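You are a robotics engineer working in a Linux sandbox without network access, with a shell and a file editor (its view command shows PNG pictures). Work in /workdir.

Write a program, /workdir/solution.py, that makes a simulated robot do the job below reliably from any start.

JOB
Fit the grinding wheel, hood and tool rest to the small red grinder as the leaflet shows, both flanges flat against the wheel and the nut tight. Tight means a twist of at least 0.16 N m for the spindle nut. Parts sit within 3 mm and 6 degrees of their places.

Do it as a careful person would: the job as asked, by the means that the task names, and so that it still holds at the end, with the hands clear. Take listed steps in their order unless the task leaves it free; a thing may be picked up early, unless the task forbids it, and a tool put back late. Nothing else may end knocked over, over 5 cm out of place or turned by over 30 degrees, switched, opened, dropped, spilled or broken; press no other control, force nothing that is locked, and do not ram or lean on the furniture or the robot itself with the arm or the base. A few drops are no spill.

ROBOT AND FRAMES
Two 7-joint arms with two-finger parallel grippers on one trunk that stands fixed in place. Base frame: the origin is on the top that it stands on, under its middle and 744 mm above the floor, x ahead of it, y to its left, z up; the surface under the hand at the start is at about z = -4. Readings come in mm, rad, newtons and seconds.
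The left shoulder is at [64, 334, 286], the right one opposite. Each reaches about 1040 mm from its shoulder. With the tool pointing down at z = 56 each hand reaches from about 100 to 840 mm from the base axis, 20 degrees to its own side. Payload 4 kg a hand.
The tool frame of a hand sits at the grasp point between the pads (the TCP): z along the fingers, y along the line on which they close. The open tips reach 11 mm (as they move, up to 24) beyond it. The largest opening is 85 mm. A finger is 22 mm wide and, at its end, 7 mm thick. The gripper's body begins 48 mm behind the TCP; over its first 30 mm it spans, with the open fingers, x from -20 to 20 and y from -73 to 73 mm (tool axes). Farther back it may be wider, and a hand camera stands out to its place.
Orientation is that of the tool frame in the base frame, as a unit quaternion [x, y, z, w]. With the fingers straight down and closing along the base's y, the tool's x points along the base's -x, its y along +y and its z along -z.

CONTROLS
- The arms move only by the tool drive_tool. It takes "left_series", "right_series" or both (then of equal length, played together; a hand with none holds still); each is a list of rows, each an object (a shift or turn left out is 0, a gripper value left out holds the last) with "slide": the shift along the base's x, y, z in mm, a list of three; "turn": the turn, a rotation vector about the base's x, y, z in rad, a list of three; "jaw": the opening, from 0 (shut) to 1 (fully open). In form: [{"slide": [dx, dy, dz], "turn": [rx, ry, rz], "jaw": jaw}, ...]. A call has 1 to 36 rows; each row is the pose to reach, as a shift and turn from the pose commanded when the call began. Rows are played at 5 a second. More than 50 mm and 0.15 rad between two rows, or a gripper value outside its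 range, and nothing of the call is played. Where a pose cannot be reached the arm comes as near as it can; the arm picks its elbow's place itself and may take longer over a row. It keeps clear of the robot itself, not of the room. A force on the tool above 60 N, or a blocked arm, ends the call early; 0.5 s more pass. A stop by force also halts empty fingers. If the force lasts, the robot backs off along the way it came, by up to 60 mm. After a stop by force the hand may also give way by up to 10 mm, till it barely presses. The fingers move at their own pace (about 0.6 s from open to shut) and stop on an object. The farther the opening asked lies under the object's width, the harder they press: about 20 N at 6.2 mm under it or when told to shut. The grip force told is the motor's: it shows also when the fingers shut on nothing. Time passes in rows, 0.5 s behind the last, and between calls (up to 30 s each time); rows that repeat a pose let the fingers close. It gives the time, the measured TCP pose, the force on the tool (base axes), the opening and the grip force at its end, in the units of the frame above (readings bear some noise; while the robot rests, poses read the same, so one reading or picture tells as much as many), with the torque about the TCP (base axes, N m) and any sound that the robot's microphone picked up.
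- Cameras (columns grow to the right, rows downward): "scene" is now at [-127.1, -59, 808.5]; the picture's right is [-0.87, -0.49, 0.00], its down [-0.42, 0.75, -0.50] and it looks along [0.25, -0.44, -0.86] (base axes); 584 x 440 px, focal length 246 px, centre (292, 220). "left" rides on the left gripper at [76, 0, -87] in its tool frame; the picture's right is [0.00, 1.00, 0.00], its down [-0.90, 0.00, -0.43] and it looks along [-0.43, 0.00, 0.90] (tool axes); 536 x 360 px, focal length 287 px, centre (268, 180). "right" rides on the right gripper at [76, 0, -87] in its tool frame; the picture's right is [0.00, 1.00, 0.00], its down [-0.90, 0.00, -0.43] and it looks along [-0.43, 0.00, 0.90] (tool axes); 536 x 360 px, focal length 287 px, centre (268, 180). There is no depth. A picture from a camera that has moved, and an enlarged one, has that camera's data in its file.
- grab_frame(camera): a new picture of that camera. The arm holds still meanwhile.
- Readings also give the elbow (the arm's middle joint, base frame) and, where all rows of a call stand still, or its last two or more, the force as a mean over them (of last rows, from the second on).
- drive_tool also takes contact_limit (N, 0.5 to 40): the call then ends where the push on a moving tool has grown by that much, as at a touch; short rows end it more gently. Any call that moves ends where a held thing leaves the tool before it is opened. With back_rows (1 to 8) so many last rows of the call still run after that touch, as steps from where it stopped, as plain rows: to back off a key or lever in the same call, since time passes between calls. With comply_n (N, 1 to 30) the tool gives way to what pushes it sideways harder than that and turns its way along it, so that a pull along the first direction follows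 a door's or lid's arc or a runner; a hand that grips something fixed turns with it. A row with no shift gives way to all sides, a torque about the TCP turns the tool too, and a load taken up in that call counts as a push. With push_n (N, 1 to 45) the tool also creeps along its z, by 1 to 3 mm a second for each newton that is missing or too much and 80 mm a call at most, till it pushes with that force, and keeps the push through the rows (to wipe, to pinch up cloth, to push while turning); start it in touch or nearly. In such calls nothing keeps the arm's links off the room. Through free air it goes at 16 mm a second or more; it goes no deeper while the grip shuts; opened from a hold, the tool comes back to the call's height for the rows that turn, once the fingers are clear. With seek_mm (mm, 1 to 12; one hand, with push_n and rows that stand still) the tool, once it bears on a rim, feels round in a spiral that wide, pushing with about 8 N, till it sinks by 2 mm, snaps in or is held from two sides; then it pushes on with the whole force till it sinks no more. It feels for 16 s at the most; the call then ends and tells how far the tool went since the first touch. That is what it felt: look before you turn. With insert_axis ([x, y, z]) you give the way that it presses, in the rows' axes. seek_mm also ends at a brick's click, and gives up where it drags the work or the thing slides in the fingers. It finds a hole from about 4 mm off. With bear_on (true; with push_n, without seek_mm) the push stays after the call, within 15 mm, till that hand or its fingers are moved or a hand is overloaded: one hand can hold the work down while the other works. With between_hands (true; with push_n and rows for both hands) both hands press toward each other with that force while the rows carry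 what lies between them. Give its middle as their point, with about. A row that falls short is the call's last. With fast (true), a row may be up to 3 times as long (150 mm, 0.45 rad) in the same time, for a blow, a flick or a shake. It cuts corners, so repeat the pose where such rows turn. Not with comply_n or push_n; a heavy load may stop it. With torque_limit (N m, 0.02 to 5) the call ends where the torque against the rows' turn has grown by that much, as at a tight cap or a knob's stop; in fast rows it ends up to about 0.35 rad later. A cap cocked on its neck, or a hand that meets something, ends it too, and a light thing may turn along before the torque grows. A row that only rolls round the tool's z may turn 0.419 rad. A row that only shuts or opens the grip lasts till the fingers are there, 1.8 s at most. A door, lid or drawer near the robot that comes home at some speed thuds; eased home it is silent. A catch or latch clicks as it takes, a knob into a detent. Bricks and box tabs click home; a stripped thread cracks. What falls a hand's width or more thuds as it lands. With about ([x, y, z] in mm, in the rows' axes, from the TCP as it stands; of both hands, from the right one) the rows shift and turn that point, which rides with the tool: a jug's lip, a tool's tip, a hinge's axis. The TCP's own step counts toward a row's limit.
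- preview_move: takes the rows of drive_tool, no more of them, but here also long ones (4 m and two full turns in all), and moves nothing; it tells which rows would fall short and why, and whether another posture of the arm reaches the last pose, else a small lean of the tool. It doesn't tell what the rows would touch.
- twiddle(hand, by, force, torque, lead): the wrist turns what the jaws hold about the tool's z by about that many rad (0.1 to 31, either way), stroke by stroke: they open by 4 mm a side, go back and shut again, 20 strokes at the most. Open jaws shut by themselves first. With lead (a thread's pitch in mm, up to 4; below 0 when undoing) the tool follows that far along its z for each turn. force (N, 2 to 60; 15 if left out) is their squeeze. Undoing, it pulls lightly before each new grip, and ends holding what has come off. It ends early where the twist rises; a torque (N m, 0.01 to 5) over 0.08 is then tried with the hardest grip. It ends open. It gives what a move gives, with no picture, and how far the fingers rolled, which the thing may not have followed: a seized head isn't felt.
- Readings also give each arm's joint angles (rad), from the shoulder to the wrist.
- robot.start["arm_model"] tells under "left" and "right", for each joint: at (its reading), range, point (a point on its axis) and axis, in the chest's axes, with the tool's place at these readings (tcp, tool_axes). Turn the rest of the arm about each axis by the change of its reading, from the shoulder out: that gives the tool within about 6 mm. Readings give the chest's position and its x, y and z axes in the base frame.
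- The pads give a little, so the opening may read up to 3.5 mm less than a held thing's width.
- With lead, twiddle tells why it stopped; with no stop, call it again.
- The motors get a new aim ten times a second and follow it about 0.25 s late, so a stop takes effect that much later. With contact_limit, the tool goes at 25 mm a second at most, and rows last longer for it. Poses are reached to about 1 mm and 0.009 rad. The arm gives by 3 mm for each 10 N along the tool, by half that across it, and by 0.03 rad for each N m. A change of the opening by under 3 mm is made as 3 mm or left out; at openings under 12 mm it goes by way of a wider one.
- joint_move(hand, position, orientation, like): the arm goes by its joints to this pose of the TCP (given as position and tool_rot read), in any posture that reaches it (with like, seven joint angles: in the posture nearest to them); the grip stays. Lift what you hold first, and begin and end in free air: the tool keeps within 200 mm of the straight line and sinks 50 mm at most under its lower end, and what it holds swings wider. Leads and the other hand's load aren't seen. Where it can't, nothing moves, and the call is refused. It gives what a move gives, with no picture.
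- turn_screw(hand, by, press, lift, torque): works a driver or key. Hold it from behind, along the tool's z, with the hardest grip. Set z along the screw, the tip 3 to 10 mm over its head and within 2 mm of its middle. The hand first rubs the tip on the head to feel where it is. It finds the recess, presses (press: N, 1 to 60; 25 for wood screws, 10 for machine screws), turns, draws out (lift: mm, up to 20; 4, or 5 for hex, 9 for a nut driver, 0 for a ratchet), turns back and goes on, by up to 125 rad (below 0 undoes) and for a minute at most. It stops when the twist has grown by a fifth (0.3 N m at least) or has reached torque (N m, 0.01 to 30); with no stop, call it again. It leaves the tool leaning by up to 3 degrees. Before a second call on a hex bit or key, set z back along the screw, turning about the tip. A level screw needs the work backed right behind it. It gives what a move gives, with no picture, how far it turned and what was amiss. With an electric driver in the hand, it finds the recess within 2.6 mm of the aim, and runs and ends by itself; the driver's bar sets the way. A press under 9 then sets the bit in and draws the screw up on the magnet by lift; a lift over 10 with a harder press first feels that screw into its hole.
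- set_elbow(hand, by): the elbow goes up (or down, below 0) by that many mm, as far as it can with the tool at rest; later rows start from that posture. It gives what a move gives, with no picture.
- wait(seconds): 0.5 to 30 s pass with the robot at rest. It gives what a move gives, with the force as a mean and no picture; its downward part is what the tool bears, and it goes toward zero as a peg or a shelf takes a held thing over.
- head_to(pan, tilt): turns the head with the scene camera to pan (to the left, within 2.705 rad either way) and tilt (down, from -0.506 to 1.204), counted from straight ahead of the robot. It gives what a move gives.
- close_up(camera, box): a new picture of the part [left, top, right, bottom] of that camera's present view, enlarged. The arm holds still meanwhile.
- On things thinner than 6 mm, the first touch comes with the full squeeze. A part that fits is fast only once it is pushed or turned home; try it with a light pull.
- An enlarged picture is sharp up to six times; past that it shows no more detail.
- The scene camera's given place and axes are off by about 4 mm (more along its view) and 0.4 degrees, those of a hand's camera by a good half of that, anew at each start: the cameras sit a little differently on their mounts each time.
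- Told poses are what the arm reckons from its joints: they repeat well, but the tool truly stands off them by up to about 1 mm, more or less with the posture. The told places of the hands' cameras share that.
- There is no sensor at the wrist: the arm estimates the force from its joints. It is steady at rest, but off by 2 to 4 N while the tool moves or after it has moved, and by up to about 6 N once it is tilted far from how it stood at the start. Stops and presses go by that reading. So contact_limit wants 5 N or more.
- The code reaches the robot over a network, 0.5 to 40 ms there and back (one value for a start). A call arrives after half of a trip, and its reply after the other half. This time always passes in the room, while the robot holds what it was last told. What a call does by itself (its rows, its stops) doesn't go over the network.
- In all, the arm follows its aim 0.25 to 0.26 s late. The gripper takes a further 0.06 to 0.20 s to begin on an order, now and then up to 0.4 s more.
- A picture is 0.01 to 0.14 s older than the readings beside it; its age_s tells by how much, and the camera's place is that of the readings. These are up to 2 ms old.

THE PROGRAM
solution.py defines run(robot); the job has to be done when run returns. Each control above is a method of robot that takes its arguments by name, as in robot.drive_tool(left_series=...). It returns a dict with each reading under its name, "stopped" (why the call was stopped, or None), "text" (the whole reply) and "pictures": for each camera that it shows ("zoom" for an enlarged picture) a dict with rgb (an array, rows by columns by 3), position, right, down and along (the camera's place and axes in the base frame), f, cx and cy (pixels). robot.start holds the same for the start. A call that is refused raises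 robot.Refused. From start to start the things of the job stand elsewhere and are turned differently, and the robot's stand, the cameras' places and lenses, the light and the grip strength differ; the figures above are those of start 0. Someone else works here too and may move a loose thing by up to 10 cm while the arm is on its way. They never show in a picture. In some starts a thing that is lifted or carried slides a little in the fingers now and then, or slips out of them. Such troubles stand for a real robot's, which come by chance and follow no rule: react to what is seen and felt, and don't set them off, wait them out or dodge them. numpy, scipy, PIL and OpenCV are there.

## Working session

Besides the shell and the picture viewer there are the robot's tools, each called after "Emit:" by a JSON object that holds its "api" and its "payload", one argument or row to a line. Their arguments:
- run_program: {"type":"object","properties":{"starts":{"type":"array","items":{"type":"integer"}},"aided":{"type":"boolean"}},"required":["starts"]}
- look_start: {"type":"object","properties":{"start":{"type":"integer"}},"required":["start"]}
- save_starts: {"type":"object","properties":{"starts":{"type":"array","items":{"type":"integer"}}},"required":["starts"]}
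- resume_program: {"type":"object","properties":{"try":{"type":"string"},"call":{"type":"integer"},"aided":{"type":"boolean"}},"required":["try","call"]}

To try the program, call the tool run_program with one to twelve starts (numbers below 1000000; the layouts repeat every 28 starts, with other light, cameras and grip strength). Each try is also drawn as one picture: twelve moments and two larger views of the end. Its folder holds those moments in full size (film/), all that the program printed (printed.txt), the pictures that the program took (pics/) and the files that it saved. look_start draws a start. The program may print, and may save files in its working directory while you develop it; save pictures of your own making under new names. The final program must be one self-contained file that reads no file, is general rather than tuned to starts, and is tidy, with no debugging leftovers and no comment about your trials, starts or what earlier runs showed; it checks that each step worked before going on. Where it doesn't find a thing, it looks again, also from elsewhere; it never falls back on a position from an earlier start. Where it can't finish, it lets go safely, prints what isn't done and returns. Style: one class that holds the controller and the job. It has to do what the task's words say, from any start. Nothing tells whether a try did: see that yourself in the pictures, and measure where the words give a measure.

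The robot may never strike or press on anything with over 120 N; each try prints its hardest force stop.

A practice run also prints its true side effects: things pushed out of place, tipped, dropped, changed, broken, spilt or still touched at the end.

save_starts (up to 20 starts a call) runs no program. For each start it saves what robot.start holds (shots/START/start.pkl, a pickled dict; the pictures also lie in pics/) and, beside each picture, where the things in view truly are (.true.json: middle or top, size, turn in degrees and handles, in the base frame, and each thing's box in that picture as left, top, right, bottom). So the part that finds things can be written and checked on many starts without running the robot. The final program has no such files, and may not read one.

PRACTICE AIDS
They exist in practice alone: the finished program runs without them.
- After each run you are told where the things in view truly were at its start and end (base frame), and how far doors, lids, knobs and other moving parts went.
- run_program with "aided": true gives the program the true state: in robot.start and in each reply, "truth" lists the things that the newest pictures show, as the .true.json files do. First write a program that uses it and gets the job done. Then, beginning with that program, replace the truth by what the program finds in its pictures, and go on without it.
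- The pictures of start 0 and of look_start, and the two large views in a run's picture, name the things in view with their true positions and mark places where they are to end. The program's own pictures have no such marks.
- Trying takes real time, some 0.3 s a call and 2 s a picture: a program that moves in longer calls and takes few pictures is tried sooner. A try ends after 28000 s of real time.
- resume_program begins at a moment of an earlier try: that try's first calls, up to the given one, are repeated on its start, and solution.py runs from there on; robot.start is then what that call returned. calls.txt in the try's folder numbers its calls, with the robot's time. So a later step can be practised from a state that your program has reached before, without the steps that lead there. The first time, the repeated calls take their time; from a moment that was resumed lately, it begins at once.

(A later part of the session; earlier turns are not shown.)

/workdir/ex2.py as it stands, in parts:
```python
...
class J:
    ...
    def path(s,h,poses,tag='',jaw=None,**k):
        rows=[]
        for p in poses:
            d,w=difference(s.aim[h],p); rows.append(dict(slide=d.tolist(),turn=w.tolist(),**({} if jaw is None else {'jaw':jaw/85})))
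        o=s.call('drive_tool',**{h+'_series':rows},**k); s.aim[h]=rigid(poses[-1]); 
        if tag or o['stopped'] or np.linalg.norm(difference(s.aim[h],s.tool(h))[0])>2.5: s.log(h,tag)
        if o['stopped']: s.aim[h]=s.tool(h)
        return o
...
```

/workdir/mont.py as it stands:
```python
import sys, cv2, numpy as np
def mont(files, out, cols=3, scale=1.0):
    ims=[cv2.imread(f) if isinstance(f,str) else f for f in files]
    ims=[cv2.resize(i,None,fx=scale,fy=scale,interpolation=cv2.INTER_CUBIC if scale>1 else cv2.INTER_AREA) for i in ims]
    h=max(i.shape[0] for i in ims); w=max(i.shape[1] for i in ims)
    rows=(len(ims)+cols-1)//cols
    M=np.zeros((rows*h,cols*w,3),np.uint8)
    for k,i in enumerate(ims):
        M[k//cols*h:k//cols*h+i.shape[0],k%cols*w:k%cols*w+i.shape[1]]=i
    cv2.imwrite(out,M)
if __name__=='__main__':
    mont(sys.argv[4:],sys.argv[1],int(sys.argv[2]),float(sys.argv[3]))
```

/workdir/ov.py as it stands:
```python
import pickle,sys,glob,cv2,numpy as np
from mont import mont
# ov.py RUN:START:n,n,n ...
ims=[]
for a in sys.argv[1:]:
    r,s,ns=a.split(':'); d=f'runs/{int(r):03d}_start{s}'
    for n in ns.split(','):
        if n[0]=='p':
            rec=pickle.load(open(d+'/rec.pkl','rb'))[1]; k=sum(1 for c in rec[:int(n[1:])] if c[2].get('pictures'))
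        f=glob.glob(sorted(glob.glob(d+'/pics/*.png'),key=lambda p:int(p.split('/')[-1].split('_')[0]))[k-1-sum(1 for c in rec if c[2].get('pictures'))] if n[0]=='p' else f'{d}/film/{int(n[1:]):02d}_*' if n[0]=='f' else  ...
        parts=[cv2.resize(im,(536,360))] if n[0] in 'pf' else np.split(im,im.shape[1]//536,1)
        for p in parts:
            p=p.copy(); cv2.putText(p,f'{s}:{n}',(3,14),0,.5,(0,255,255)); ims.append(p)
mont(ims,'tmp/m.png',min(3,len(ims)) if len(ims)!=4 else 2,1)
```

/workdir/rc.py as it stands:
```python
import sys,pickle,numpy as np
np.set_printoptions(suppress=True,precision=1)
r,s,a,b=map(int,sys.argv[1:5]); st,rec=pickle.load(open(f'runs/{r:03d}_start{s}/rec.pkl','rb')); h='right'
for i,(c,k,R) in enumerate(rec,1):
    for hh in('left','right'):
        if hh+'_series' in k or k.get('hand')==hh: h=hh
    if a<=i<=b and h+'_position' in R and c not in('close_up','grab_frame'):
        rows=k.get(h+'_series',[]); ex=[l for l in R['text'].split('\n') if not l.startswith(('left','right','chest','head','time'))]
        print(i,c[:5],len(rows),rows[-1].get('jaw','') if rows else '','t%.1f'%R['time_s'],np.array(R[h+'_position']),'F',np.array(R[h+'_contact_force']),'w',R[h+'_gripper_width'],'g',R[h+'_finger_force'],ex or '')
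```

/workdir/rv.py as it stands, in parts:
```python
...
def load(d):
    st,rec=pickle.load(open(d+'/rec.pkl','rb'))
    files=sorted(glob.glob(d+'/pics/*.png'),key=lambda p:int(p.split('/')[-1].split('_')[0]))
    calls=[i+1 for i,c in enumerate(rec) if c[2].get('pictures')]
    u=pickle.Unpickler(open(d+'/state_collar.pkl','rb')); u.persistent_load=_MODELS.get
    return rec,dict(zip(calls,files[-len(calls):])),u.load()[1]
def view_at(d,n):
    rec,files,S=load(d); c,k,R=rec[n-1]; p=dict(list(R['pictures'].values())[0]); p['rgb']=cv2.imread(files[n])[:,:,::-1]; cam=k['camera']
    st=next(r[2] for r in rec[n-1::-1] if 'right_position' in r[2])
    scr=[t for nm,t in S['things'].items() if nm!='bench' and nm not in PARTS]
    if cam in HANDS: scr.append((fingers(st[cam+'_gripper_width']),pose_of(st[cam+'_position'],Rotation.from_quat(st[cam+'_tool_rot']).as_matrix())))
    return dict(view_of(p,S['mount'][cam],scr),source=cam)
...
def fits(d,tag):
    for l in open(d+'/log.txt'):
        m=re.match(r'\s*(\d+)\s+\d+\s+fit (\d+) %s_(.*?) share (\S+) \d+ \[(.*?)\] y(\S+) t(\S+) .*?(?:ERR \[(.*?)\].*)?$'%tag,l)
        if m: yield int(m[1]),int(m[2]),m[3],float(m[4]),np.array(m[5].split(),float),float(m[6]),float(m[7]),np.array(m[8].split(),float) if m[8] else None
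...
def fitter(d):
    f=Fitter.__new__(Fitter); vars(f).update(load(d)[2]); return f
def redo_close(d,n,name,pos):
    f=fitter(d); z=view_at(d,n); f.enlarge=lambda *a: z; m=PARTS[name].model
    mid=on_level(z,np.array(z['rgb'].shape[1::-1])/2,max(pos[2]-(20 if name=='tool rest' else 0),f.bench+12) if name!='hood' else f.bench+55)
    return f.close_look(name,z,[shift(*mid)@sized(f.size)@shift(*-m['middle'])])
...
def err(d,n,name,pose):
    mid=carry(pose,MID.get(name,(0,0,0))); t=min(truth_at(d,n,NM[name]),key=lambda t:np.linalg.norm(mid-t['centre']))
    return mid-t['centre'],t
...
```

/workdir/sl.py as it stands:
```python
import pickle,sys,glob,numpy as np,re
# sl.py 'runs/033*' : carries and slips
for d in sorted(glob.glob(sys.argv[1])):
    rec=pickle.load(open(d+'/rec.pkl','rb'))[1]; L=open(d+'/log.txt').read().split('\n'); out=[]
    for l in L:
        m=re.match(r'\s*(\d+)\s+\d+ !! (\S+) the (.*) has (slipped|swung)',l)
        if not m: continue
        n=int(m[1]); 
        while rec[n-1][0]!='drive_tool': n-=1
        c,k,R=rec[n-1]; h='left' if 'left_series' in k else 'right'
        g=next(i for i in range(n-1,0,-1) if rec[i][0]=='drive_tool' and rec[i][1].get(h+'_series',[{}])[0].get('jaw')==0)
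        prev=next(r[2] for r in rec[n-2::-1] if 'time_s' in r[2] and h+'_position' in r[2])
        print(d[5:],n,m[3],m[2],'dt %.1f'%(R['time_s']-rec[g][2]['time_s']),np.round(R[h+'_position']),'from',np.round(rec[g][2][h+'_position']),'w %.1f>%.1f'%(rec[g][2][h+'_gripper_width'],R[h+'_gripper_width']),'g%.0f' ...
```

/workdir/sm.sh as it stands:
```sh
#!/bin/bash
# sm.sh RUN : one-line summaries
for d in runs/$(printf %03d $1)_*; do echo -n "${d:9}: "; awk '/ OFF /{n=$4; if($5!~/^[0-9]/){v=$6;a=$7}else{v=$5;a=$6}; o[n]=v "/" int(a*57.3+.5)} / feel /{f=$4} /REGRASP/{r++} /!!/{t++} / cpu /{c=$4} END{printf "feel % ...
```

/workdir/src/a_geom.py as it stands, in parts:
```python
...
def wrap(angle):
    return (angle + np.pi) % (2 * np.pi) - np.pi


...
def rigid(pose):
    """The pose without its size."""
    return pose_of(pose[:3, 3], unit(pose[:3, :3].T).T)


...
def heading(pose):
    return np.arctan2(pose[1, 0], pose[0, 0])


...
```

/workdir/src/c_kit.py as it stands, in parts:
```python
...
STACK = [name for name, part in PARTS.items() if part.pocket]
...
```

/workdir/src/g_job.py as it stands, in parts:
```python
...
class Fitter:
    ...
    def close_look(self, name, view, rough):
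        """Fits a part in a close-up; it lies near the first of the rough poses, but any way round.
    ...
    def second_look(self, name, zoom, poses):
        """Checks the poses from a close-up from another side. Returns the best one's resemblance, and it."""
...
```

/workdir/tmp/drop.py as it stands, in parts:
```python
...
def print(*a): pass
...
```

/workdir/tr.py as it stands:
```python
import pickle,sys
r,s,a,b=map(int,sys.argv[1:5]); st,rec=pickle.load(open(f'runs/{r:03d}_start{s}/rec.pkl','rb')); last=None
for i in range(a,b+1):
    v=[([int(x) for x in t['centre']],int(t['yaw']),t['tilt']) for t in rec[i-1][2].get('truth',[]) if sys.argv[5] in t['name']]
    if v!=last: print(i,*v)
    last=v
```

Emit:
{"api": "run_program", "payload": {
  "starts": [50,51,52,53,54,55,56,57,58,59,60,61],
  "aided": true
}}

```text
start 50: the program ran to its end; ended at 732 s after 480 calls; force stops 0; side effects: none; picture: runs/035_start50/film.png
truly, at the start (base frame, mm): spacer collar middle [236.0, -699.0, 15.0], turned -33.0 degrees; wheel flange middle [214.0, -732.0, 26.0], turned 147.0 degrees; reducing bush middle [190.0, -769.0, 13.0], turned -33.0 degrees; grinding wheel middle [113.0, -885.0, 62.0], turned -33.0 degrees; wheel flange middle [163.0, -810.0, 26.0], turned -33.0 degrees; tool rest middle [200.0, -303.0, 22.0], turned 101.0 degrees; wheel hood middle [335.0, -220.0, 62.0], turned -70.0 degrees; spindle nut middle [142.0, -843.0, 20.0], turned -33.0 degrees; burnt clutch shoe middle [379.0, -70.0, 5.0], turned -87.0 degrees; burnt clutch shoe middle [385.0, 5.0, 5.0], turned -94.0 degrees; relined clutch shoe middle [391.0, 78.0, 4.0], turned -107.0 degrees; peg holder middle [406.0, -249.0, 11.0], turned -70.0 degrees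; knurled nut middle [405.0, 149.0, 1.0], turned -94.0 degrees; relined clutch shoe middle [235.0, -61.0, 4.0], turned -98.0 degrees; leaflet middle [600.0, 226.0, 126.0], turned -94.0 degrees; relined clutch shoe middle [240.0, 14.0, 4.0], turned -89.0 degrees
truly, at the end (base frame, mm): spacer collar middle [238.0, -572.0, 88.0], turned -4.0 degrees; grinding wheel middle [237.0, -595.0, 87.0], turned -4.0 degrees; tool rest middle [161.0, -590.0, 64.0], turned -94.0 degrees; wheel hood middle [256.0, -597.0, 94.0], turned -94.0 degrees; spindle nut middle [235.0, -618.0, 88.0], turned 176.0 degrees; leaflet middle [425.0, -736.0, 126.0], turned -90.0 degrees; wheel rack middle [172.0, -796.0, 10.0], turned -123.0 degrees

start 51: the program ran to its end; ended at 990 s after 597 calls; force stops 0; side effects: none; picture: runs/035_start51/film.png
truly, at the start (base frame, mm): spacer collar middle [269.0, -480.0, 14.0], turned 0.0 degrees; wheel flange middle [268.0, -520.0, 26.0], turned 180.0 degrees; reducing bush middle [268.0, -565.0, 13.0], turned 0.0 degrees; grinding wheel middle [267.0, -708.0, 63.0], turned 0.0 degrees; wheel flange middle [268.0, -615.0, 26.0], turned 0.0 degrees; tool rest middle [218.0, -100.0, 32.0], turned 49.0 degrees; wheel hood middle [145.0, -42.0, 62.0], turned -86.0 degrees; spindle nut middle [268.0, -655.0, 20.0], turned 0.0 degrees; wheel rack middle [268.0, -599.0, 10.0], turned -90.0 degrees; burnt clutch shoe middle [420.0, 104.0, 5.0], turned -89.0 degrees; burnt clutch shoe middle [428.0, 179.0, 5.0], turned -96.0 degrees; leaflet middle [528.0, -344.0, 130.0], turned -85.0 degrees; relined clutch shoe middle [436.0, 252.0, 4.0], turned -109.0 degrees; relined clutch shoe middle [276.0, 118.0, 4.0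], turned -100.0 degrees
truly, at the end (base frame, mm): spacer collar middle [264.0, -395.0, 89.0], turned -6.0 degrees; wheel flange middle [263.0, -406.0, 89.0], turned 174.0 degrees; grinding wheel middle [262.0, -418.0, 88.0], turned -6.0 degrees; wheel flange middle [261.0, -431.0, 89.0], turned -6.0 degrees; tool rest middle [184.0, -410.0, 65.0], turned -96.0 degrees; wheel hood middle [281.0, -420.0, 96.0], turned -96.0 degrees; spindle nut middle [259.0, -442.0, 89.0], turned 174.0 degrees; wheel rack middle [268.0, -599.0, 10.0], turned -90.0 degrees; leaflet middle [528.0, -344.0, 130.0], turned -85.0 degrees
the nut has slipped
the nut has slipped
the tool rest has slipped

start 52: the program ran to its end; ended at 955 s after 576 calls; force stops 0; side effects: none; picture: runs/035_start52/film.png
truly, at the start (base frame, mm): spacer collar middle [142.0, -730.0, 19.0], turned -4.0 degrees; wheel flange middle [139.0, -771.0, 31.0], turned 176.0 degrees; reducing bush middle [135.0, -817.0, 17.0], turned -4.0 degrees; grinding wheel middle [124.0, -963.0, 68.0], turned -4.0 degrees; wheel flange middle [131.0, -868.0, 31.0], turned -4.0 degrees; tool rest middle [199.0, -263.0, 37.0], turned -128.0 degrees; wheel hood middle [137.0, -158.0, 68.0], turned -74.0 degrees; spindle nut middle [128.0, -909.0, 24.0], turned -4.0 degrees; burnt clutch shoe middle [307.0, -67.0, 8.0], turned -86.0 degrees; burnt clutch shoe middle [311.0, 8.0, 8.0], turned -93.0 degrees; relined clutch shoe middle [315.0, 82.0, 8.0], turned -106.0 degrees; leaflet middle [521.0, 234.0, 142.0], turned -93.0 degrees; knurled nut middle [328.0, 153.0, 5.0], turned -93.0 degrees; peg holder middle [209.0, -193.0, 15.0], turned -74.0 degrees; relined clutch shoe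 middle [163.0, -61.0, 8.0], turned -97.0 degrees
truly, at the end (base frame, mm): spacer collar middle [177.0, -575.0, 95.0], turned -3.0 degrees; grinding wheel middle [176.0, -599.0, 94.0], turned -3.0 degrees; tool rest middle [96.0, -596.0, 71.0], turned 87.0 degrees; wheel hood middle [196.0, -600.0, 102.0], turned -93.0 degrees; spindle nut middle [175.0, -623.0, 95.0], turned -3.0 degrees; leaflet middle [418.0, -634.0, 142.0], turned -99.0 degrees; wheel rack middle [133.0, -851.0, 14.0], turned -94.0 degrees
the nut has slipped
the hood has slipped
the tool rest has slipped

start 53: the program ran to its end; ended at 534 s after 338 calls; force stops 0; side effects: wf wheel on the floor; picture: runs/035_start53/film.png
truly, at the start (base frame, mm): spacer collar middle [435.0, -714.0, 12.0], turned -18.0 degrees; wheel flange middle [422.0, -754.0, 24.0], turned 162.0 degrees; reducing bush middle [408.0, -800.0, 10.0], turned -18.0 degrees; grinding wheel middle [363.0, -942.0, 63.0], turned -18.0 degrees; wheel flange middle [392.0, -849.0, 24.0], turned -18.0 degrees; tool rest middle [359.0, -262.0, 20.0], turned -61.0 degrees; wheel hood middle [399.0, -150.0, 62.0], turned -93.0 degrees; spindle nut middle [380.0, -890.0, 17.0], turned -18.0 degrees; burnt clutch shoe middle [379.0, -33.0, 1.0], turned -77.0 degrees; burnt clutch shoe middle [371.0, 42.0, 1.0], turned -84.0 degrees; relined clutch shoe middle [364.0, 115.0, 1.0], turned -97.0 degrees
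truly, at the end (base frame, mm): spacer collar middle [330.0, -557.0, 90.0], turned 6.0 degrees; wheel flange middle [331.0, -569.0, 90.0], turned -174.0 degrees; reducing bush middle [332.0, -582.0, 90.0], turned 6.0 degrees; wheel flange middle [392.0, -849.0, 24.0], turned -18.0 degrees; tool rest middle [359.0, -262.0, 20.0], turned -61.0 degrees; wheel hood middle [399.0, -150.0, 62.0], turned -93.0 degrees; spindle nut middle [380.0, -890.0, 18.0], turned -18.0 degrees; wheel rack middle [398.0, -833.0, 7.0], turned -108.0 degrees
the wheel has slipped
the wheel is not to be found; not fitted: wheel, outer flange, nut, hood, tool rest

start 54: the program ran to its end; ended at 939 s after 633 calls; force stops 0; side effects: none; picture: runs/035_start54/film.png
truly, at the start (base frame, mm): spacer collar middle [235.0, 8.0, 18.0], turned -5.0 degrees; wheel flange middle [231.0, -32.0, 30.0], turned 175.0 degrees; reducing bush middle [227.0, -77.0, 17.0], turned -5.0 degrees; grinding wheel middle [214.0, -219.0, 67.0], turned -5.0 degrees; wheel flange middle [223.0, -126.0, 30.0], turned -5.0 degrees; tool rest middle [261.0, 415.0, 26.0], turned 12.0 degrees; spindle nut middle [219.0, -167.0, 23.0], turned -5.0 degrees; leaflet middle [526.0, 50.0, 122.0], turned -87.0 degrees; burnt clutch shoe middle [362.0, 670.0, 8.0], turned -86.0 degrees; peg holder middle [249.0, 536.0, 14.0], turned -60.0 degrees; burnt clutch shoe middle [367.0, 745.0, 8.0], turned -93.0 degrees; wheel rack middle [224.0, -110.0, 13.0], turned -95.0 degrees; relined clutch shoe middle [371.0, 818.0, 8.0], turned -106.0 degrees; relined clutch shoe middle [222.0, 751.0, 8.0], turned -88.0 degrees
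truly, at the end (base frame, mm): spacer collar middle [230.0, 164.0, 93.0], turned 177.0 degrees; grinding wheel middle [229.0, 141.0, 92.0], turned -3.0 degrees; wheel flange middle [228.0, 128.0, 93.0], turned -3.0 degrees; tool rest middle [152.0, 144.0, 69.0], turned -93.0 degrees; wheel hood middle [249.0, 140.0, 100.0], turned -93.0 degrees; spindle nut middle [228.0, 117.0, 93.0], turned 177.0 degrees; leaflet middle [526.0, 50.0, 122.0], turned -87.0 degrees; wheel rack middle [224.0, -109.0, 13.0], turned -95.0 degrees
the collar has slipped
the bush has slipped
the nut has slipped

start 55: the program ran to its end; ended at 823 s after 525 calls; force stops 0; side effects: none; picture: runs/035_start55/film.png
truly, at the start (base frame, mm): spacer collar middle [247.0, -565.0, 15.0], turned -22.0 degrees; wheel flange middle [231.0, -602.0, 27.0], turned 158.0 degrees; reducing bush middle [214.0, -644.0, 13.0], turned -22.0 degrees; grinding wheel middle [160.0, -776.0, 63.0], turned -22.0 degrees; wheel flange middle [195.0, -690.0, 27.0], turned -22.0 degrees; tool rest middle [214.0, -108.0, 10.0], turned 44.0 degrees; wheel hood middle [196.0, -41.0, 63.0], turned -70.0 degrees; spindle nut middle [180.0, -727.0, 20.0], turned -22.0 degrees; burnt clutch shoe middle [365.0, 122.0, 4.0], turned -79.0 degrees; wheel rack middle [202.0, -675.0, 10.0], turned -112.0 degrees; peg holder middle [269.0, -70.0, 11.0], turned -70.0 degrees; burnt clutch shoe middle [360.0, 197.0, 4.0], turned -86.0 degrees
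truly, at the end (base frame, mm): spacer collar middle [298.0, -397.0, 89.0], turned 4.0 degrees; wheel flange middle [298.0, -408.0, 89.0], turned -176.0 degrees; reducing bush middle [299.0, -420.0, 89.0], turned 4.0 degrees; grinding wheel middle [299.0, -420.0, 89.0], turned 4.0 degrees; wheel flange middle [300.0, -433.0, 89.0], turned 4.0 degrees; tool rest middle [222.0, -426.0, 65.0], turned -86.0 degrees; wheel hood middle [319.0, -419.0, 96.0], turned -86.0 degrees; spindle nut middle [301.0, -444.0, 90.0], turned 4.0 degrees; leaflet middle [541.0, -456.0, 121.0], turned -75.0 degrees; wheel rack middle [202.0, -675.0, 10.0], turned -112.0 degrees

start 56: the program ran to its end; ended at 742 s after 473 calls; force stops 0; side effects: none; picture: runs/035_start56/film.png
truly, at the start (base frame, mm): wheel flange middle [112.0, -633.0, 28.0], turned 147.0 degrees; reducing bush middle [88.0, -672.0, 15.0], turned -33.0 degrees; grinding wheel middle [9.0, -794.0, 66.0], turned -33.0 degrees; wheel flange middle [60.0, -714.0, 28.0], turned -33.0 degrees; tool rest middle [340.0, -304.0, 24.0], turned 15.0 degrees; wheel hood middle [125.0, -164.0, 65.0], turned -79.0 degrees; spindle nut middle [38.0, -749.0, 21.0], turned -33.0 degrees; leaflet middle [504.0, -497.0, 126.0], turned -100.0 degrees; burnt clutch shoe middle [369.0, 4.0, 6.0], turned -88.0 degrees; burnt clutch shoe middle [375.0, 79.0, 6.0], turned -95.0 degrees; relined clutch shoe middle [382.0, 152.0, 5.0], turned -108.0 degrees
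truly, at the end (base frame, mm): spacer collar middle [221.0, -499.0, 92.0], turned -5.0 degrees; grinding wheel middle [219.0, -524.0, 91.0], turned -5.0 degrees; tool rest middle [140.0, -517.0, 68.0], turned -95.0 degrees; wheel hood middle [239.0, -526.0, 99.0], turned -95.0 degrees; spindle nut middle [217.0, -548.0, 93.0], turned 175.0 degrees; leaflet middle [504.0, -497.0, 126.0], turned -100.0 degrees; wheel rack middle [69.0, -700.0, 11.0], turned -123.0 degrees; peg holder middle [194.0, -205.0, 12.0], turned -79.0 degrees

start 57: the program ran to its end; ended at 815 s after 514 calls; force stops 0; side effects: none; picture: runs/035_start57/film.png
truly, at the start (base frame, mm): spacer collar middle [314.0, -565.0, 18.0], turned 21.0 degrees; wheel flange middle [328.0, -602.0, 30.0], turned -159.0 degrees; reducing bush middle [344.0, -644.0, 16.0], turned 21.0 degrees; grinding wheel middle [395.0, -776.0, 66.0], turned 21.0 degrees; wheel flange middle [362.0, -690.0, 30.0], turned 21.0 degrees; tool rest middle [365.0, -175.0, 26.0], turned 89.0 degrees; wheel hood middle [181.0, -71.0, 66.0], turned -107.0 degrees; spindle nut middle [376.0, -728.0, 23.0], turned 21.0 degrees; burnt clutch shoe middle [359.0, 77.0, 9.0], turned -76.0 degrees; peg holder middle [221.0, -137.0, 14.0], turned -107.0 degrees; relined clutch shoe middle [216.0, 58.0, 7.0], turned -87.0 degrees; leaflet middle [603.0, -391.0, 138.0], turned -92.0 degrees; burnt clutch shoe middle [351.0, 151.0, 9.0], turned -83.0 degrees; wheel rack middle [356.0, -675.0, 13.0], turned -69.0 degrees; relined clutch shoe middle [206.0, 133.0, 7.0], turned -78.0 degrees
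truly, at the end (base frame, mm): spacer collar middle [316.0, -444.0, 92.0], turned 7.0 degrees; wheel flange middle [318.0, -455.0, 92.0], turned -173.0 degrees; grinding wheel middle [319.0, -467.0, 91.0], turned 7.0 degrees; tool rest middle [243.0, -476.0, 68.0], turned -83.0 degrees; wheel hood middle [339.0, -465.0, 99.0], turned -83.0 degrees; spindle nut middle [322.0, -490.0, 92.0], turned -173.0 degrees; leaflet middle [603.0, -391.0, 138.0], turned -92.0 degrees; wheel rack middle [356.0, -675.0, 13.0], turned -69.0 degrees; peg holder middle [221.0, -137.0, 14.0], turned -107.0 degrees
the nut has slipped

start 58: the program ran to its end; ended at 781 s after 520 calls; force stops 0; side effects: none; picture: runs/035_start58/film.png
truly, at the start (base frame, mm): spacer collar middle [265.0, -326.0, 18.0], turned 51.0 degrees; wheel flange middle [298.0, -352.0, 31.0], turned -129.0 degrees; reducing bush middle [334.0, -381.0, 17.0], turned 51.0 degrees; grinding wheel middle [449.0, -472.0, 68.0], turned 51.0 degrees; wheel flange middle [374.0, -413.0, 31.0], turned 51.0 degrees; tool rest middle [255.0, 76.0, 27.0], turned 19.0 degrees; wheel hood middle [8.0, 138.0, 68.0], turned -46.0 degrees; spindle nut middle [407.0, -439.0, 24.0], turned 51.0 degrees; leaflet middle [512.0, -132.0, 126.0], turned -55.0 degrees; wheel rack middle [361.0, -402.0, 13.0], turned -39.0 degrees
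truly, at the end (base frame, mm): spacer collar middle [245.0, -189.0, 95.0], turned -135.0 degrees; wheel flange middle [253.0, -197.0, 95.0], turned -135.0 degrees; grinding wheel middle [262.0, -206.0, 94.0], turned 45.0 degrees; tool rest middle [206.0, -263.0, 71.0], turned -45.0 degrees; wheel hood middle [276.0, -192.0, 102.0], turned -45.0 degrees; spindle nut middle [279.0, -224.0, 96.0], turned -135.0 degrees; leaflet middle [512.0, -132.0, 126.0], turned -55.0 degrees; wheel rack middle [361.0, -402.0, 13.0], turned -39.0 degrees

start 59: the program ran to its end; ended at 762 s after 501 calls; force stops 0; side effects: none; picture: runs/035_start59/film.png
truly, at the start (base frame, mm): spacer collar middle [90.0, -660.0, 16.0], turned 6.0 degrees; wheel flange middle [95.0, -701.0, 28.0], turned -174.0 degrees; reducing bush middle [100.0, -747.0, 15.0], turned 6.0 degrees; grinding wheel middle [116.0, -892.0, 66.0], turned 6.0 degrees; wheel flange middle [105.0, -797.0, 28.0], turned 6.0 degrees; tool rest middle [308.0, -410.0, 32.0], turned -10.0 degrees; wheel hood middle [263.0, -185.0, 65.0], turned -124.0 degrees; spindle nut middle [110.0, -839.0, 21.0], turned 6.0 degrees; wheel rack middle [103.0, -781.0, 11.0], turned -84.0 degrees; leaflet middle [567.0, 207.0, 135.0], turned -91.0 degrees; burnt clutch shoe middle [362.0, -24.0, 6.0], turned -91.0 degrees; relined clutch shoe middle [365.0, 50.0, 5.0], turned -104.0 degrees; burnt clutch shoe middle [360.0, -99.0, 6.0], turned -84.0 degrees
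truly, at the end (base frame, mm): spacer collar middle [242.0, -610.0, 93.0], turned -2.0 degrees; grinding wheel middle [242.0, -635.0, 92.0], turned -2.0 degrees; tool rest middle [162.0, -633.0, 68.0], turned -91.0 degrees; wheel hood middle [262.0, -635.0, 100.0], turned -91.0 degrees; spindle nut middle [241.0, -659.0, 93.0], turned -1.0 degrees; leaflet middle [491.0, -712.0, 135.0], turned -76.0 degrees; wheel rack middle [103.0, -781.0, 11.0], turned -84.0 degrees; peg holder middle [283.0, -262.0, 12.0], turned -124.0 degrees
the tool rest has swung round in the fingers

start 60: the program ran to its end; ended at 658 s after 448 calls; force stops 0; side effects: none; picture: runs/035_start60/film.png
truly, at the start (base frame, mm): spacer collar middle [168.0, 2.0, 22.0], turned 28.0 degrees; wheel flange middle [189.0, -37.0, 34.0], turned -152.0 degrees; reducing bush middle [212.0, -80.0, 20.0], turned 28.0 degrees; grinding wheel middle [284.0, -215.0, 74.0], turned 28.0 degrees; wheel flange middle [237.0, -127.0, 34.0], turned 28.0 degrees; tool rest middle [310.0, 497.0, 30.0], turned -51.0 degrees; wheel hood middle [359.0, 450.0, 74.0], turned -89.0 degrees; spindle nut middle [258.0, -165.0, 27.0], turned 28.0 degrees; leaflet middle [527.0, 67.0, 142.0], turned -81.0 degrees; peg holder middle [423.0, 394.0, 17.0], turned -89.0 degrees; wheel rack middle [229.0, -111.0, 16.0], turned -62.0 degrees; burnt clutch shoe middle [385.0, 661.0, 10.0], turned -82.0 degrees
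truly, at the end (base frame, mm): spacer collar middle [288.0, 141.0, 102.0], turned 1.0 degrees; grinding wheel middle [288.0, 116.0, 101.0], turned 1.0 degrees; wheel flange middle [288.0, 102.0, 102.0], turned 1.0 degrees; tool rest middle [205.0, 114.0, 76.0], turned -89.0 degrees; wheel hood middle [309.0, 116.0, 110.0], turned -89.0 degrees; spindle nut middle [289.0, 90.0, 103.0], turned -179.0 degrees; leaflet middle [527.0, 67.0, 142.0], turned -81.0 degrees; wheel rack middle [229.0, -111.0, 16.0], turned -62.0 degrees; peg holder middle [423.0, 394.0, 17.0], turned -89.0 degrees

start 61: the program ran to its end; ended at 702 s after 465 calls; force stops 0; side effects: none; picture: runs/035_start61/film.png
truly, at the start (base frame, mm): wheel flange middle [121.0, -780.0, 29.0], turned -167.0 degrees; grinding wheel middle [164.0, -966.0, 66.0], turned 13.0 degrees; wheel flange middle [143.0, -874.0, 29.0], turned 13.0 degrees; tool rest middle [227.0, -299.0, 25.0], turned -89.0 degrees; wheel hood middle [358.0, -194.0, 66.0], turned -81.0 degrees; spindle nut middle [152.0, -914.0, 22.0], turned 13.0 degrees; burnt clutch shoe middle [375.0, -69.0, 6.0], turned -80.0 degrees; burnt clutch shoe middle [371.0, 6.0, 6.0], turned -87.0 degrees; peg holder middle [424.0, -238.0, 13.0], turned -81.0 degrees; leaflet middle [498.0, -657.0, 122.0], turned -108.0 degrees; relined clutch shoe middle [368.0, 79.0, 6.0], turned -100.0 degrees; leaflet middle [557.0, 252.0, 122.0], turned -87.0 degrees; knurled nut middle [373.0, 151.0, 3.0], turned -87.0 degrees; relined clutch shoe middle [231.0, -79.0, 6.0], turned -91.0 degrees; relined clutch shoe middle [226.0, -4.0, 6.0], turned -82.0 degrees
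truly, at the end (base frame, mm): spacer collar middle [298.0, -588.0, 93.0], turned 3.0 degrees; wheel flange middle [299.0, -600.0, 93.0], turned -177.0 degrees; grinding wheel middle [300.0, -612.0, 92.0], turned 3.0 degrees; tool rest middle [221.0, -617.0, 69.0], turned -87.0 degrees; wheel hood middle [320.0, -612.0, 100.0], turned -87.0 degrees; spindle nut middle [301.0, -636.0, 93.0], turned -177.0 degrees; leaflet middle [498.0, -657.0, 122.0], turned -108.0 degrees; wheel rack middle [139.0, -857.0, 12.0], turned -77.0 degrees
the tool rest has slipped
the tool rest has slipped
```

```bash
cd /workdir && ./sm.sh 35 | grep -v "^   n"; grep -E "!!|PLAN|note|second_look|close_|held|OFF" runs/035_start52/log.txt | grep -E "tool rest" | sed 's/  */ /g' | cut -c1-175; grep -E "!!|PLAN|travel" runs/035_start53/log.txt | awk '$1>150 && $1<215' | sed 's/  */ /g' | cut -c1-150 | head; python sl.py 'runs/035_start53'
```

```text
start50: feel -1.5 inn 0.9/1 nut 0.9/0 whe 0.6/0 bus 0.6/1 hoo 2.2/1 out 0.7/0 too 0.4/1 col 0.9/1 regr 0 tr 0 cpu 73
start51: feel 0.2 inn 0.4/0 nut 0.2/1 whe 0.9/0 bus 0.7/0 hoo 2.8/1 out 0.7/0 too 1.0/0 col 0.2/1 regr 1 tr 3 cpu 142
start52: feel -0.2 inn 0.5/0 nut 0.8/0 whe 0.5/0 bus 0.8/0 hoo 2.8/1 out 0.5/0 too 1.0/0 col 0.8/0 regr 1 tr 3 cpu 163
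start53: feel -1.4 inn 0.8/0 bus 1.2/1 col 0.6/0 regr 0 tr 2 cpu 218
start54: feel -0.5 inn 0.7/0 nut 0.5/0 whe 1.2/1 bus 1.1/0 hoo 3.6/1 out 0.6/1 too 1.1/0 col 1.2/1 regr 0 tr 3 cpu 100
start55: feel -1.1 inn 0.7/0 nut 0.1/1 whe 1.1/0 bus 0.7/0 hoo 3.5/1 out 0.3/0 too 0.9/0 col 0.9/1 regr 0 tr 0 cpu 74
start56: feel 0.4 inn 0.4/0 nut 0.9/0 whe 0.6/0 bus 0.6/0 hoo 3.2/1 out 0.2/0 too 0.8/0 col 0.2/0 regr 0 tr 0 cpu 73
start57: feel -2.1 inn 0.7/0 nut 0.5/0 whe 1.1/0 bus 0.9/0 hoo 3.4/1 out 1.1/0 too 0.6/0 col 0.6/1 regr 0 tr 1 cpu 112
start58: feel 0.2 inn 0.7/0 nut 0.2/0 whe 0.8/0 bus 0.5/1 hoo 3.3/1 out 0.7/1 too 0.4/0 col 0.8/0 regr 0 tr 0 cpu 71
start59: feel -0.7 inn 0.7/0 nut 0.3/0 whe 0.6/1 bus 0.9/0 hoo 2.5/2 out 0.2/0 too 1.6/0 col 0.9/0 regr 0 tr 1 cpu 99
start60: feel -1.4 inn 0.5/0 nut 0.6/0 whe 1.0/0 bus 0.5/0 hoo 3.4/1 out 2.0/1 too 0.7/0 col 0.4/1 regr 0 tr 0 cpu 76
start61: feel 0.5 inn 1.5/1 nut 0.8/1 whe 1.3/0 bus 1.2/0 hoo 4.0/1 out 1.0/1 too 0.6/0 col 1.1/0 regr 0 tr 2 cpu 95
 66 106 fit 28 close_tool rest share 0.81 182 [ 199.1 -263.1 57.9] y-127.9 t2.6 k0.967 f1360 res 0.96 ERR [-0.8 0.5 -2.4] true [199.0, -263.0, 37.0] yaw -128.0 tilt 0
 67 106 fit 29 close_tool rest share 0.49 191 [55.5 10. 59.2] y88.0 t20.7 k0.967 f1433 res 0.50 ERR [-145.7 280.9 0.4] true [199.0, -263.0, 37.0] yaw -128.0 tilt 0
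 68 106 fit 30 close_tool rest share 0.52 162 [54.7 28.6 54.2] y87.2 t28.7 k0.967 f1433 res 0.49 ERR [-147. 302.4 -3.3] true [199.0, -263.0, 37.0] yaw -128.0 tilt 0
 69 106 fit 31 close_tool rest share 0.50 161 [ 174.7 -188.2 75.1] y-73.3 t6.9 k0.967 f1323 res 0.44 ERR [-21.5 74.7 15. ] true [199.0, -263.0, 37.0] yaw -128.0 tilt 0
 70 106 fit 32 close_tool rest share 0.78 182 [ 199.2 -263.3 57.1] y-127.7 t2.7 k0.967 f1395 res 0.97 ERR [-0.6 0.4 -3.2] true [199.0, -263.0, 37.0] yaw -128.0 tilt 0
 75 131 fit 33 close_tool rest share 0.89 169 [ 197.6 -262.1 57.3] y-126.8 t10.6 k0.967 f753 res 0.99 ERR [-5.3 2.6 -2.7] true [199.0, -263.0, 37.0] yaw -128.0 tilt 0
 75 131 fit 34 second_look_tool rest share 0.76 347 [ 199. -262.9 58.6] y-127.7 t2.3 k0.967 f753 min 0.94 ERR [-0.7 0.8 -1.6] true [199.0, -263.0, 37.0] yaw -128.0 tilt 0
 75 131 note tool rest [ 199. -262.8 58.7] y-127.7 t0.0 k0.967 ERR [-0. 0.2 -1.6] true [199.0, -263.0, 37.0] yaw -128.0 tilt 0
 504 794 PLAN tool rest left REGRASP [ 334.1 -194.6 50.2] y45.0 t0.0 k1.000 w46 c0.0 tips [ 0. 0. -20.9] z [-0. 0. -1.] x [-0. -1. 0.] tilts 0 0
 523 868 !! travel the tool rest has slipped 
 531 875 fit 102 close_tool rest share 0.76 191 [ 358.8 -183. 45.8] y36.8 t5.5 k0.967 f1243 res 1.00 ERR [ 2. 0.3 -4.5] true [359.0, -183.0, 27.0] yaw 37.0 tilt 0
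 532 875 fit 103 close_tool rest share 0.86 162 [ 358.9 -183. 43.4] y36.6 t2.1 k0.967 f1323 res 0.98 ERR [-0.3 -0.8 -6.9] true [359.0, -183.0, 27.0] yaw 37.0 tilt 0
 533 875 fit 104 close_tool rest share 0.62 191 [ 249.8 -229.4 31. ] y107.3 t12.4 k0.967 f1410 res 0.45 ERR [-113.1 -49.6 -18.7] true [359.0, -183.0, 27.0] yaw 37.0 tilt 0
 534 875 fit 105 close_tool rest share 0.67 191 [ 255.5 -224.7 64.5] y107.4 t12.2 k0.967 f1348 res 0.50 ERR [-107.2 -45. 14.7] true [359.0, -183.0, 27.0] yaw 37.0 tilt 0
 535 875 fit 106 close_tool rest share 0.85 162 [ 358.8 -183. 44.6] y36.6 t2.4 k0.967 f1358 res 0.98 ERR [-0.1 -1. -5.7] true [359.0, -183.0, 27.0] yaw 37.0 tilt 0
 536 875 fit 107 close_tool rest share 0.54 191 [ 232.8 -147.1 65.4] y107.8 t12.8 k0.967 f1423 res 0.45 ERR [-129.7 32.1 15.7] true [359.0, -183.0, 27.0] yaw 37.0 tilt 0
 541 894 fit 108 close_tool rest share 0.63 191 [ 357. -183.1 48. ] y37.4 t1.2 k0.967 f764 res 0.98 ERR [-2.3 -0.5 -2.3] true [359.0, -183.0, 27.0] yaw 37.0 tilt 0
 541 894 fit 109 second_look_tool rest share 0.39 356 [ 357.3 -183.1 48.4] y-143.1 t1.4 k0.967 f764 min 0.67 ERR [-2.3 -0.1 -1.9] true [359.0, -183.0, 27.0] yaw 37.0 tilt 0
 541 894 note tool rest [ 357.3 -183.1 48.5] y-143.2 t0.0 k0.967 ERR [-1.7 -0.1 -1.8] true [359.0, -183.0, 27.0] yaw 37.0 tilt 0
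 541 894 PLAN tool rest right final w46 c0.0 tips [ 0. 4.4 -20.3] z [ 0. 0.3 -1. ] x [0. 1. 0.3] tilts 15 15
 562 938 fit 112 measure_held_tool rest share 0.54 160 [ 96.4 -595.9 143.4] y-93.1 t3.9 k0.967 f563 score 1.18
 562 938 fit 113 measure_held_tool rest share 0.54 160 [ 96.4 -595.9 143.4] y-93.1 t3.9 k0.967 f563 score 1.18
 562 938 held tool rest [ 2.7 0.4 -0.4] ERR [-2.2 -0.9 -0.9] true [97.0, -595.0, 121.0] yaw 87.0 tilt 1 G [ 177. -569.6 95.6] y-92.9 t0.0 k0.967
 570 951 OFF tool rest 1.0 0.000 [ 0.4 -1. 0. ]
 570 951 note tool rest [ 95.2 -596.3 94.2] y-92.9 t0.0 k0.967 ERR [-0.8 -0.3 -0.1] true [96.0, -596.0, 71.0] yaw 87.0 tilt 0
 159 246 !! travel the wheel has slipped 
 165 252 travel right [ 288.2 -771.6 352.5] tilt 0.37 [-1.8 0.5 0.9 1.3 -0. 1.3 -1.1] plan [-1.3 0.4 0. 1.3 0.4 1.4 -1.4]
 175 266 travel right [ 431.3 -745.6 317.6] tilt 0.33 [-0.8 0.7 0.4 0.9 -0.6 1.7 -0.1] plan [-0.7 0.7 0. 0.9 -0.3 1.7 -0.2]
 180 272 travel right [ 437.5 -662.9 317.5] tilt 0.23 [-1. 0.6 0.8 1.2 -0.6 1.6 -1.1] plan [-0.6 0.5 0. 1.2 -0.2 1.5 -1.3]
 186 280 travel right [ 562.8 -751.3 348.1] tilt 0.18 [-0.7 0.9 0.5 0.4 -0.5 1.8 -0.1] plan [-0.6 0.8 0. 0.4 -0.1 1.7 -0.2]
 196 300 travel right [ 626.7 -684.2 273.2] tilt 0.33 [-0.8 0.8 0.7 1. -0.8 1.3 -1.2] plan [-0.5 0.7 -0. 1. -0.2 1.1 -1.5]
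 201 310 travel right [ 279.1 -789.9 302.3] tilt 0.37 [-1.6 0.8 1. 0.9 -0.3 1.8 -1.9] plan [-1.3 0.7 0. 1. 0.3 1.8 -2.3]
 206 317 travel right [ 329. -447.7 317.5] tilt 0.23 [-1.5 -0.1 1.1 1.9 -0.1 1.2 -1.9] plan [-0.2 -0.1 0. 1.9 -0.2 1.3 -1.7]
035_start53 159 wheel travel dt 6.1 [ 323. -770.  175.] from [ 356. -939.  115.] w 15.9>0.0 g41 F [-1.  1.  0.] 
```

```bash
cd /workdir && python rc.py 35 53 154 166 | cut -c1-150; python tr.py 35 53 154 175 'grinding wheel' | tr '\n' ' '; python ov.py 35:53:p166,f5,f6 35:52:109,113
```

```text
154 drive 1 0.30401522501965833 t236.7 [ 349.5 -936.   159.6] F [-0.3  0.5  0.8] w 25.5 g 0.0 
155 drive 2  t239.0 [ 355.8 -938.7  115. ] F [-0.1  0.7 -0.3] w 25.5 g 0.1 
156 drive 1 0.0 t240.1 [ 355.7 -938.9  115.4] F [-0.1  0.3  0.3] w 15.9 g 40.8 
157 drive 5  t241.6 [ 356.2 -937.9  147.4] F [-0.8 -0.1 -4. ] w 15.9 g 40.5 
158 drive 3  t243.1 [ 355.4 -938.1  176.2] F [-1.1  0.9 -4.1] w 15.9 g 40.6 
159 drive 36  t246.2 [ 322.9 -769.8  175.4] F [-0.9  0.7  0.2] w 0.0 g 32.8 ['stopped in row 14 (right hand): the held thing left the tool; the comman
160 drive 1  t246.9 [ 322.9 -769.6  175.6] F [-0.4  0.8  0.4] w 0.0 g 32.8 
161 drive 1 0.11764705882352941 t247.8 [ 322.9 -769.6  175.6] F [-0.3  0.7  0.4] w 10.0 g 0.0 ['heard: thud']
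162 drive 5  t249.3 [ 317.6 -769.1  220.7] F [-1.   0.2  0.1] w 10.0 g 0.1 
163 drive 1  t250.2 [ 317.7 -768.9  220.4] F [-0.9  0.2  0.1] w 10.0 g 0.1 
164 drive 4 1.0 t251.5 [ 287.3 -771.5  352.6] F [ 0.3 -0.5 -0.7] w 85.1 g 0.1 
165 drive 1  t252.2 [ 288.1 -771.6  353.1] F [ 0.  -0.6 -0.5] w 85.1 g 0.1 
154 ([363, -942, 63], -18, 90) 157 ([364, -941, 94], -18, 90) 158 ([363, -941, 123], -18, 90) 159 ([167, -754, 53], 166, 91) 160 ([-55, -703, 36], -14, 95) 161 ([-426, -577, -687], -29, 90) 162 ([-601, -372, -735], -121, 4) 163 ([-601, -373, -738], -121, 3) 
```

View /workdir/tmp/m.png

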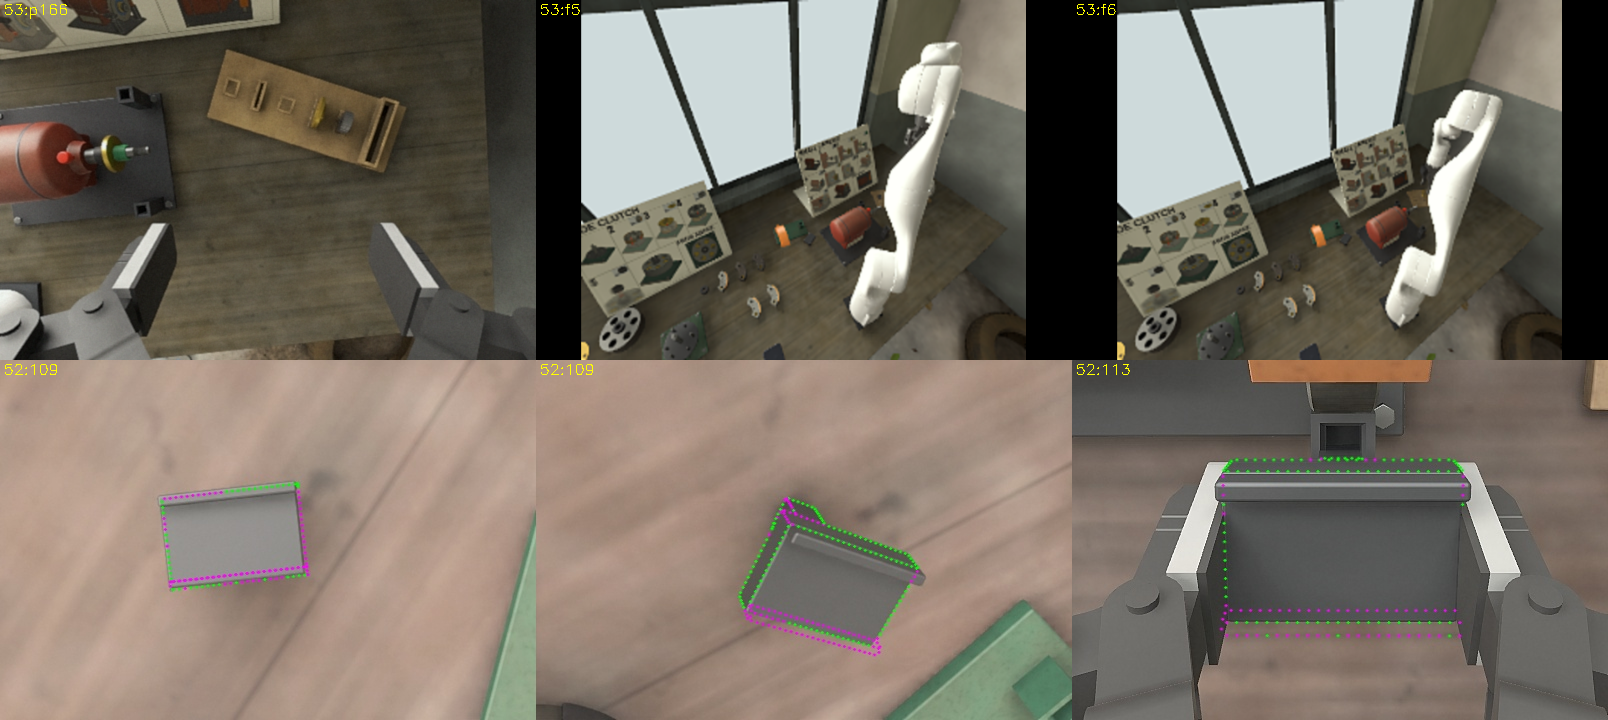

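```bash
cd /workdir && cat > tmp/s2.py <<'E'
from rv import *
import os,time
# cache close looks for all second_look cases
part=int(os.environ['P']); out=[]
D=[d for d in sorted(glob.glob('runs/03*')+glob.glob('runs/02[89]*')) if os.path.exists(d+'/state_collar.pkl')]
for d in D[part::2]:
    C=list(fits(d,'close'))
    for n,i,name,sh,pos,y,t,e in fits(d,'second_look'):
        if e is None or name=='hood' and n<100: continue
        if np.linalg.norm(e[:2])>12: continue
        z2=view_at(d,n)
        cs=[c for c in C if n-24<c[0]<n and c[2]==name]
        c=min(cs,key=lambda c:np.linalg.norm(c[4]-pos)-30*c[3])
        r1,z,poses=redo_close(d,c[0],name,c[4]); f=fitter(d); f.enlarge=lambda *a: z2
        r2,_,more=f.close_look(name,z2,poses)
        out.append((d,n,i,name,c[0],poses,more))
pickle.dump(out,open(f'tmp/s2_{part}.pkl','wb')); print(len(out),time.process_time())
E
(P=0 python - < tmp/s2.py & P=1 python - < tmp/s2.py; wait)
cat > tmp/s3.py <<'E'
from rv import *
import os,time
part=int(os.environ['P']); out={}
for d,n,i,name,c,poses,more in pickle.load(open(f'tmp/s2_{part}.pkl','rb')):
    z=dict(view_at(d,c),screens=()); z2=dict(view_at(d,n),screens=()); f=fitter(d); f.look_at=lambda *a: z2; f.close_look=lambda *a:(1,z2,more)
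    r,p=f.second_look(name,z,poses); e,tr=err(d,n,name,p); q=rigid(p)
    if name in STACK: a=abs(np.degrees(np.arccos(abs(q[2,0])))-min(tr['tilt'],180-tr['tilt']))
    else:
        a=abs(np.degrees(np.arccos(q[2,2].clip(-1,1)))-tr['tilt'])
        if tr['tilt']<20: a=max(a,abs(np.degrees(wrap(heading(q)-np.radians(tr['yaw'])))))
    out[d[5:].replace('_start','.'),i,name]=(r,np.linalg.norm(e),a)
pickle.dump(out,open('tmp/s3_%s%d.pkl'%(os.environ['T'],part),'wb')); print(time.process_time())
E
cat > s3.sh <<'E'
#!/bin/bash
# s3.sh TAG [BASE] : second_look regression
(P=0 T=$1 python - < tmp/s3.py & P=1 T=$1 python - < tmp/s3.py; wait)
A=${2:-$1} B=$1 python - <<'X'
import pickle,os,numpy as np
L=lambda t:{k:v for x in '01' for k,v in pickle.load(open(f'tmp/s3_{t}{x}.pkl','rb')).items()}
A,B=L(os.environ['A']),L(os.environ['B'])
for name in sorted({k[2] for k in A}):
    for T in (A,B):
        a=np.array([T[k] for k in A if k[2]==name]); print(name,len(a),'res',np.percentile(a[:,0],[0,10,50]).round(2),'mm',np.percentile(a[:,1],[50,90]).round(1),'deg',np.percentile(a[:,2],[50,90]).round(1),end=' | ')
    print()
for k in A:
    if any(T[k][0]<.68 or T[k][1]>4.5 or T[k][2]>8 for T in (A,B)): print(k,"%.2f %.1f %.0f"%A[k],"| %.2f %.1f %.0f"%B[k])
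X
E
chmod +x s3.sh; ./s3.sh o
```

```text
83 308.901621065
110 380.421903792
49.497632926
62.431929617
bush 9 res [0.31 0.56 0.98] mm [0.9 5. ] deg [0.3 3.2] | bush 9 res [0.31 0.56 0.98] mm [0.9 5. ] deg [0.3 3.2] | 
collar 7 res [0.75 0.79 0.99] mm [1.2 4.9] deg [0.4 1.6] | collar 7 res [0.75 0.79 0.99] mm [1.2 4.9] deg [0.4 1.6] | 
hood 13 res [0.79 0.82 0.9 ] mm [1.6 2.2] deg [0.5 1.8] | hood 13 res [0.79 0.82 0.9 ] mm [1.6 2.2] deg [0.5 1.8] | 
inner flange 7 res [0.9  0.94 0.97] mm [1.2 1.6] deg [0.8 1.4] | inner flange 7 res [0.9  0.94 0.97] mm [1.2 1.6] deg [0.8 1.4] | 
nut 23 res [0.61 0.71 0.88] mm [1.  1.7] deg [0.7 1.6] | nut 23 res [0.61 0.71 0.88] mm [1.  1.7] deg [0.7 1.6] | 
outer flange 21 res [0.88 0.89 0.95] mm [1.2 2.1] deg [0.7 1.1] | outer flange 21 res [0.88 0.89 0.95] mm [1.2 2.1] deg [0.7 1.1] | 
tool rest 99 res [0.61 0.69 0.89] mm [1.4 2.4] deg [0.3 0.9] | tool rest 99 res [0.61 0.69 0.89] mm [1.4 2.4] deg [0.3 0.9] | 
wheel 14 res [0.41 0.77 0.94] mm [1.5 2.3] deg [0.3 1.2] | wheel 14 res [0.41 0.77 0.94] mm [1.5 2.3] deg [0.3 1.2] | 
('028.13', 84, 'tool rest') 0.67 1.0 0 | 0.67 1.0 0
('029.19', 96, 'tool rest') 0.61 1.8 1 | 0.61 1.8 1
('029.19', 106, 'tool rest') 0.67 1.5 0 | 0.67 1.5 0
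('033.42', 64, 'wheel') 0.41 72.4 5 | 0.41 72.4 5
('029.18', 32, 'tool rest') 0.61 1.0 1 | 0.61 1.0 1
('032.35', 48, 'collar') 0.82 6.3 1 | 0.82 6.3 1
('032.37', 166, 'bush') 0.31 14.5 13 | 0.31 14.5 13
('032.37', 168, 'bush') 0.62 2.7 1 | 0.62 2.7 1
('033.38', 62, 'nut') 0.61 0.3 1 | 0.61 0.3 1
('033.38', 68, 'nut') 0.68 2.9 1 | 0.68 2.9 1
('034.37', 30, 'tool rest') 0.66 1.4 1 | 0.66 1.4 1
```

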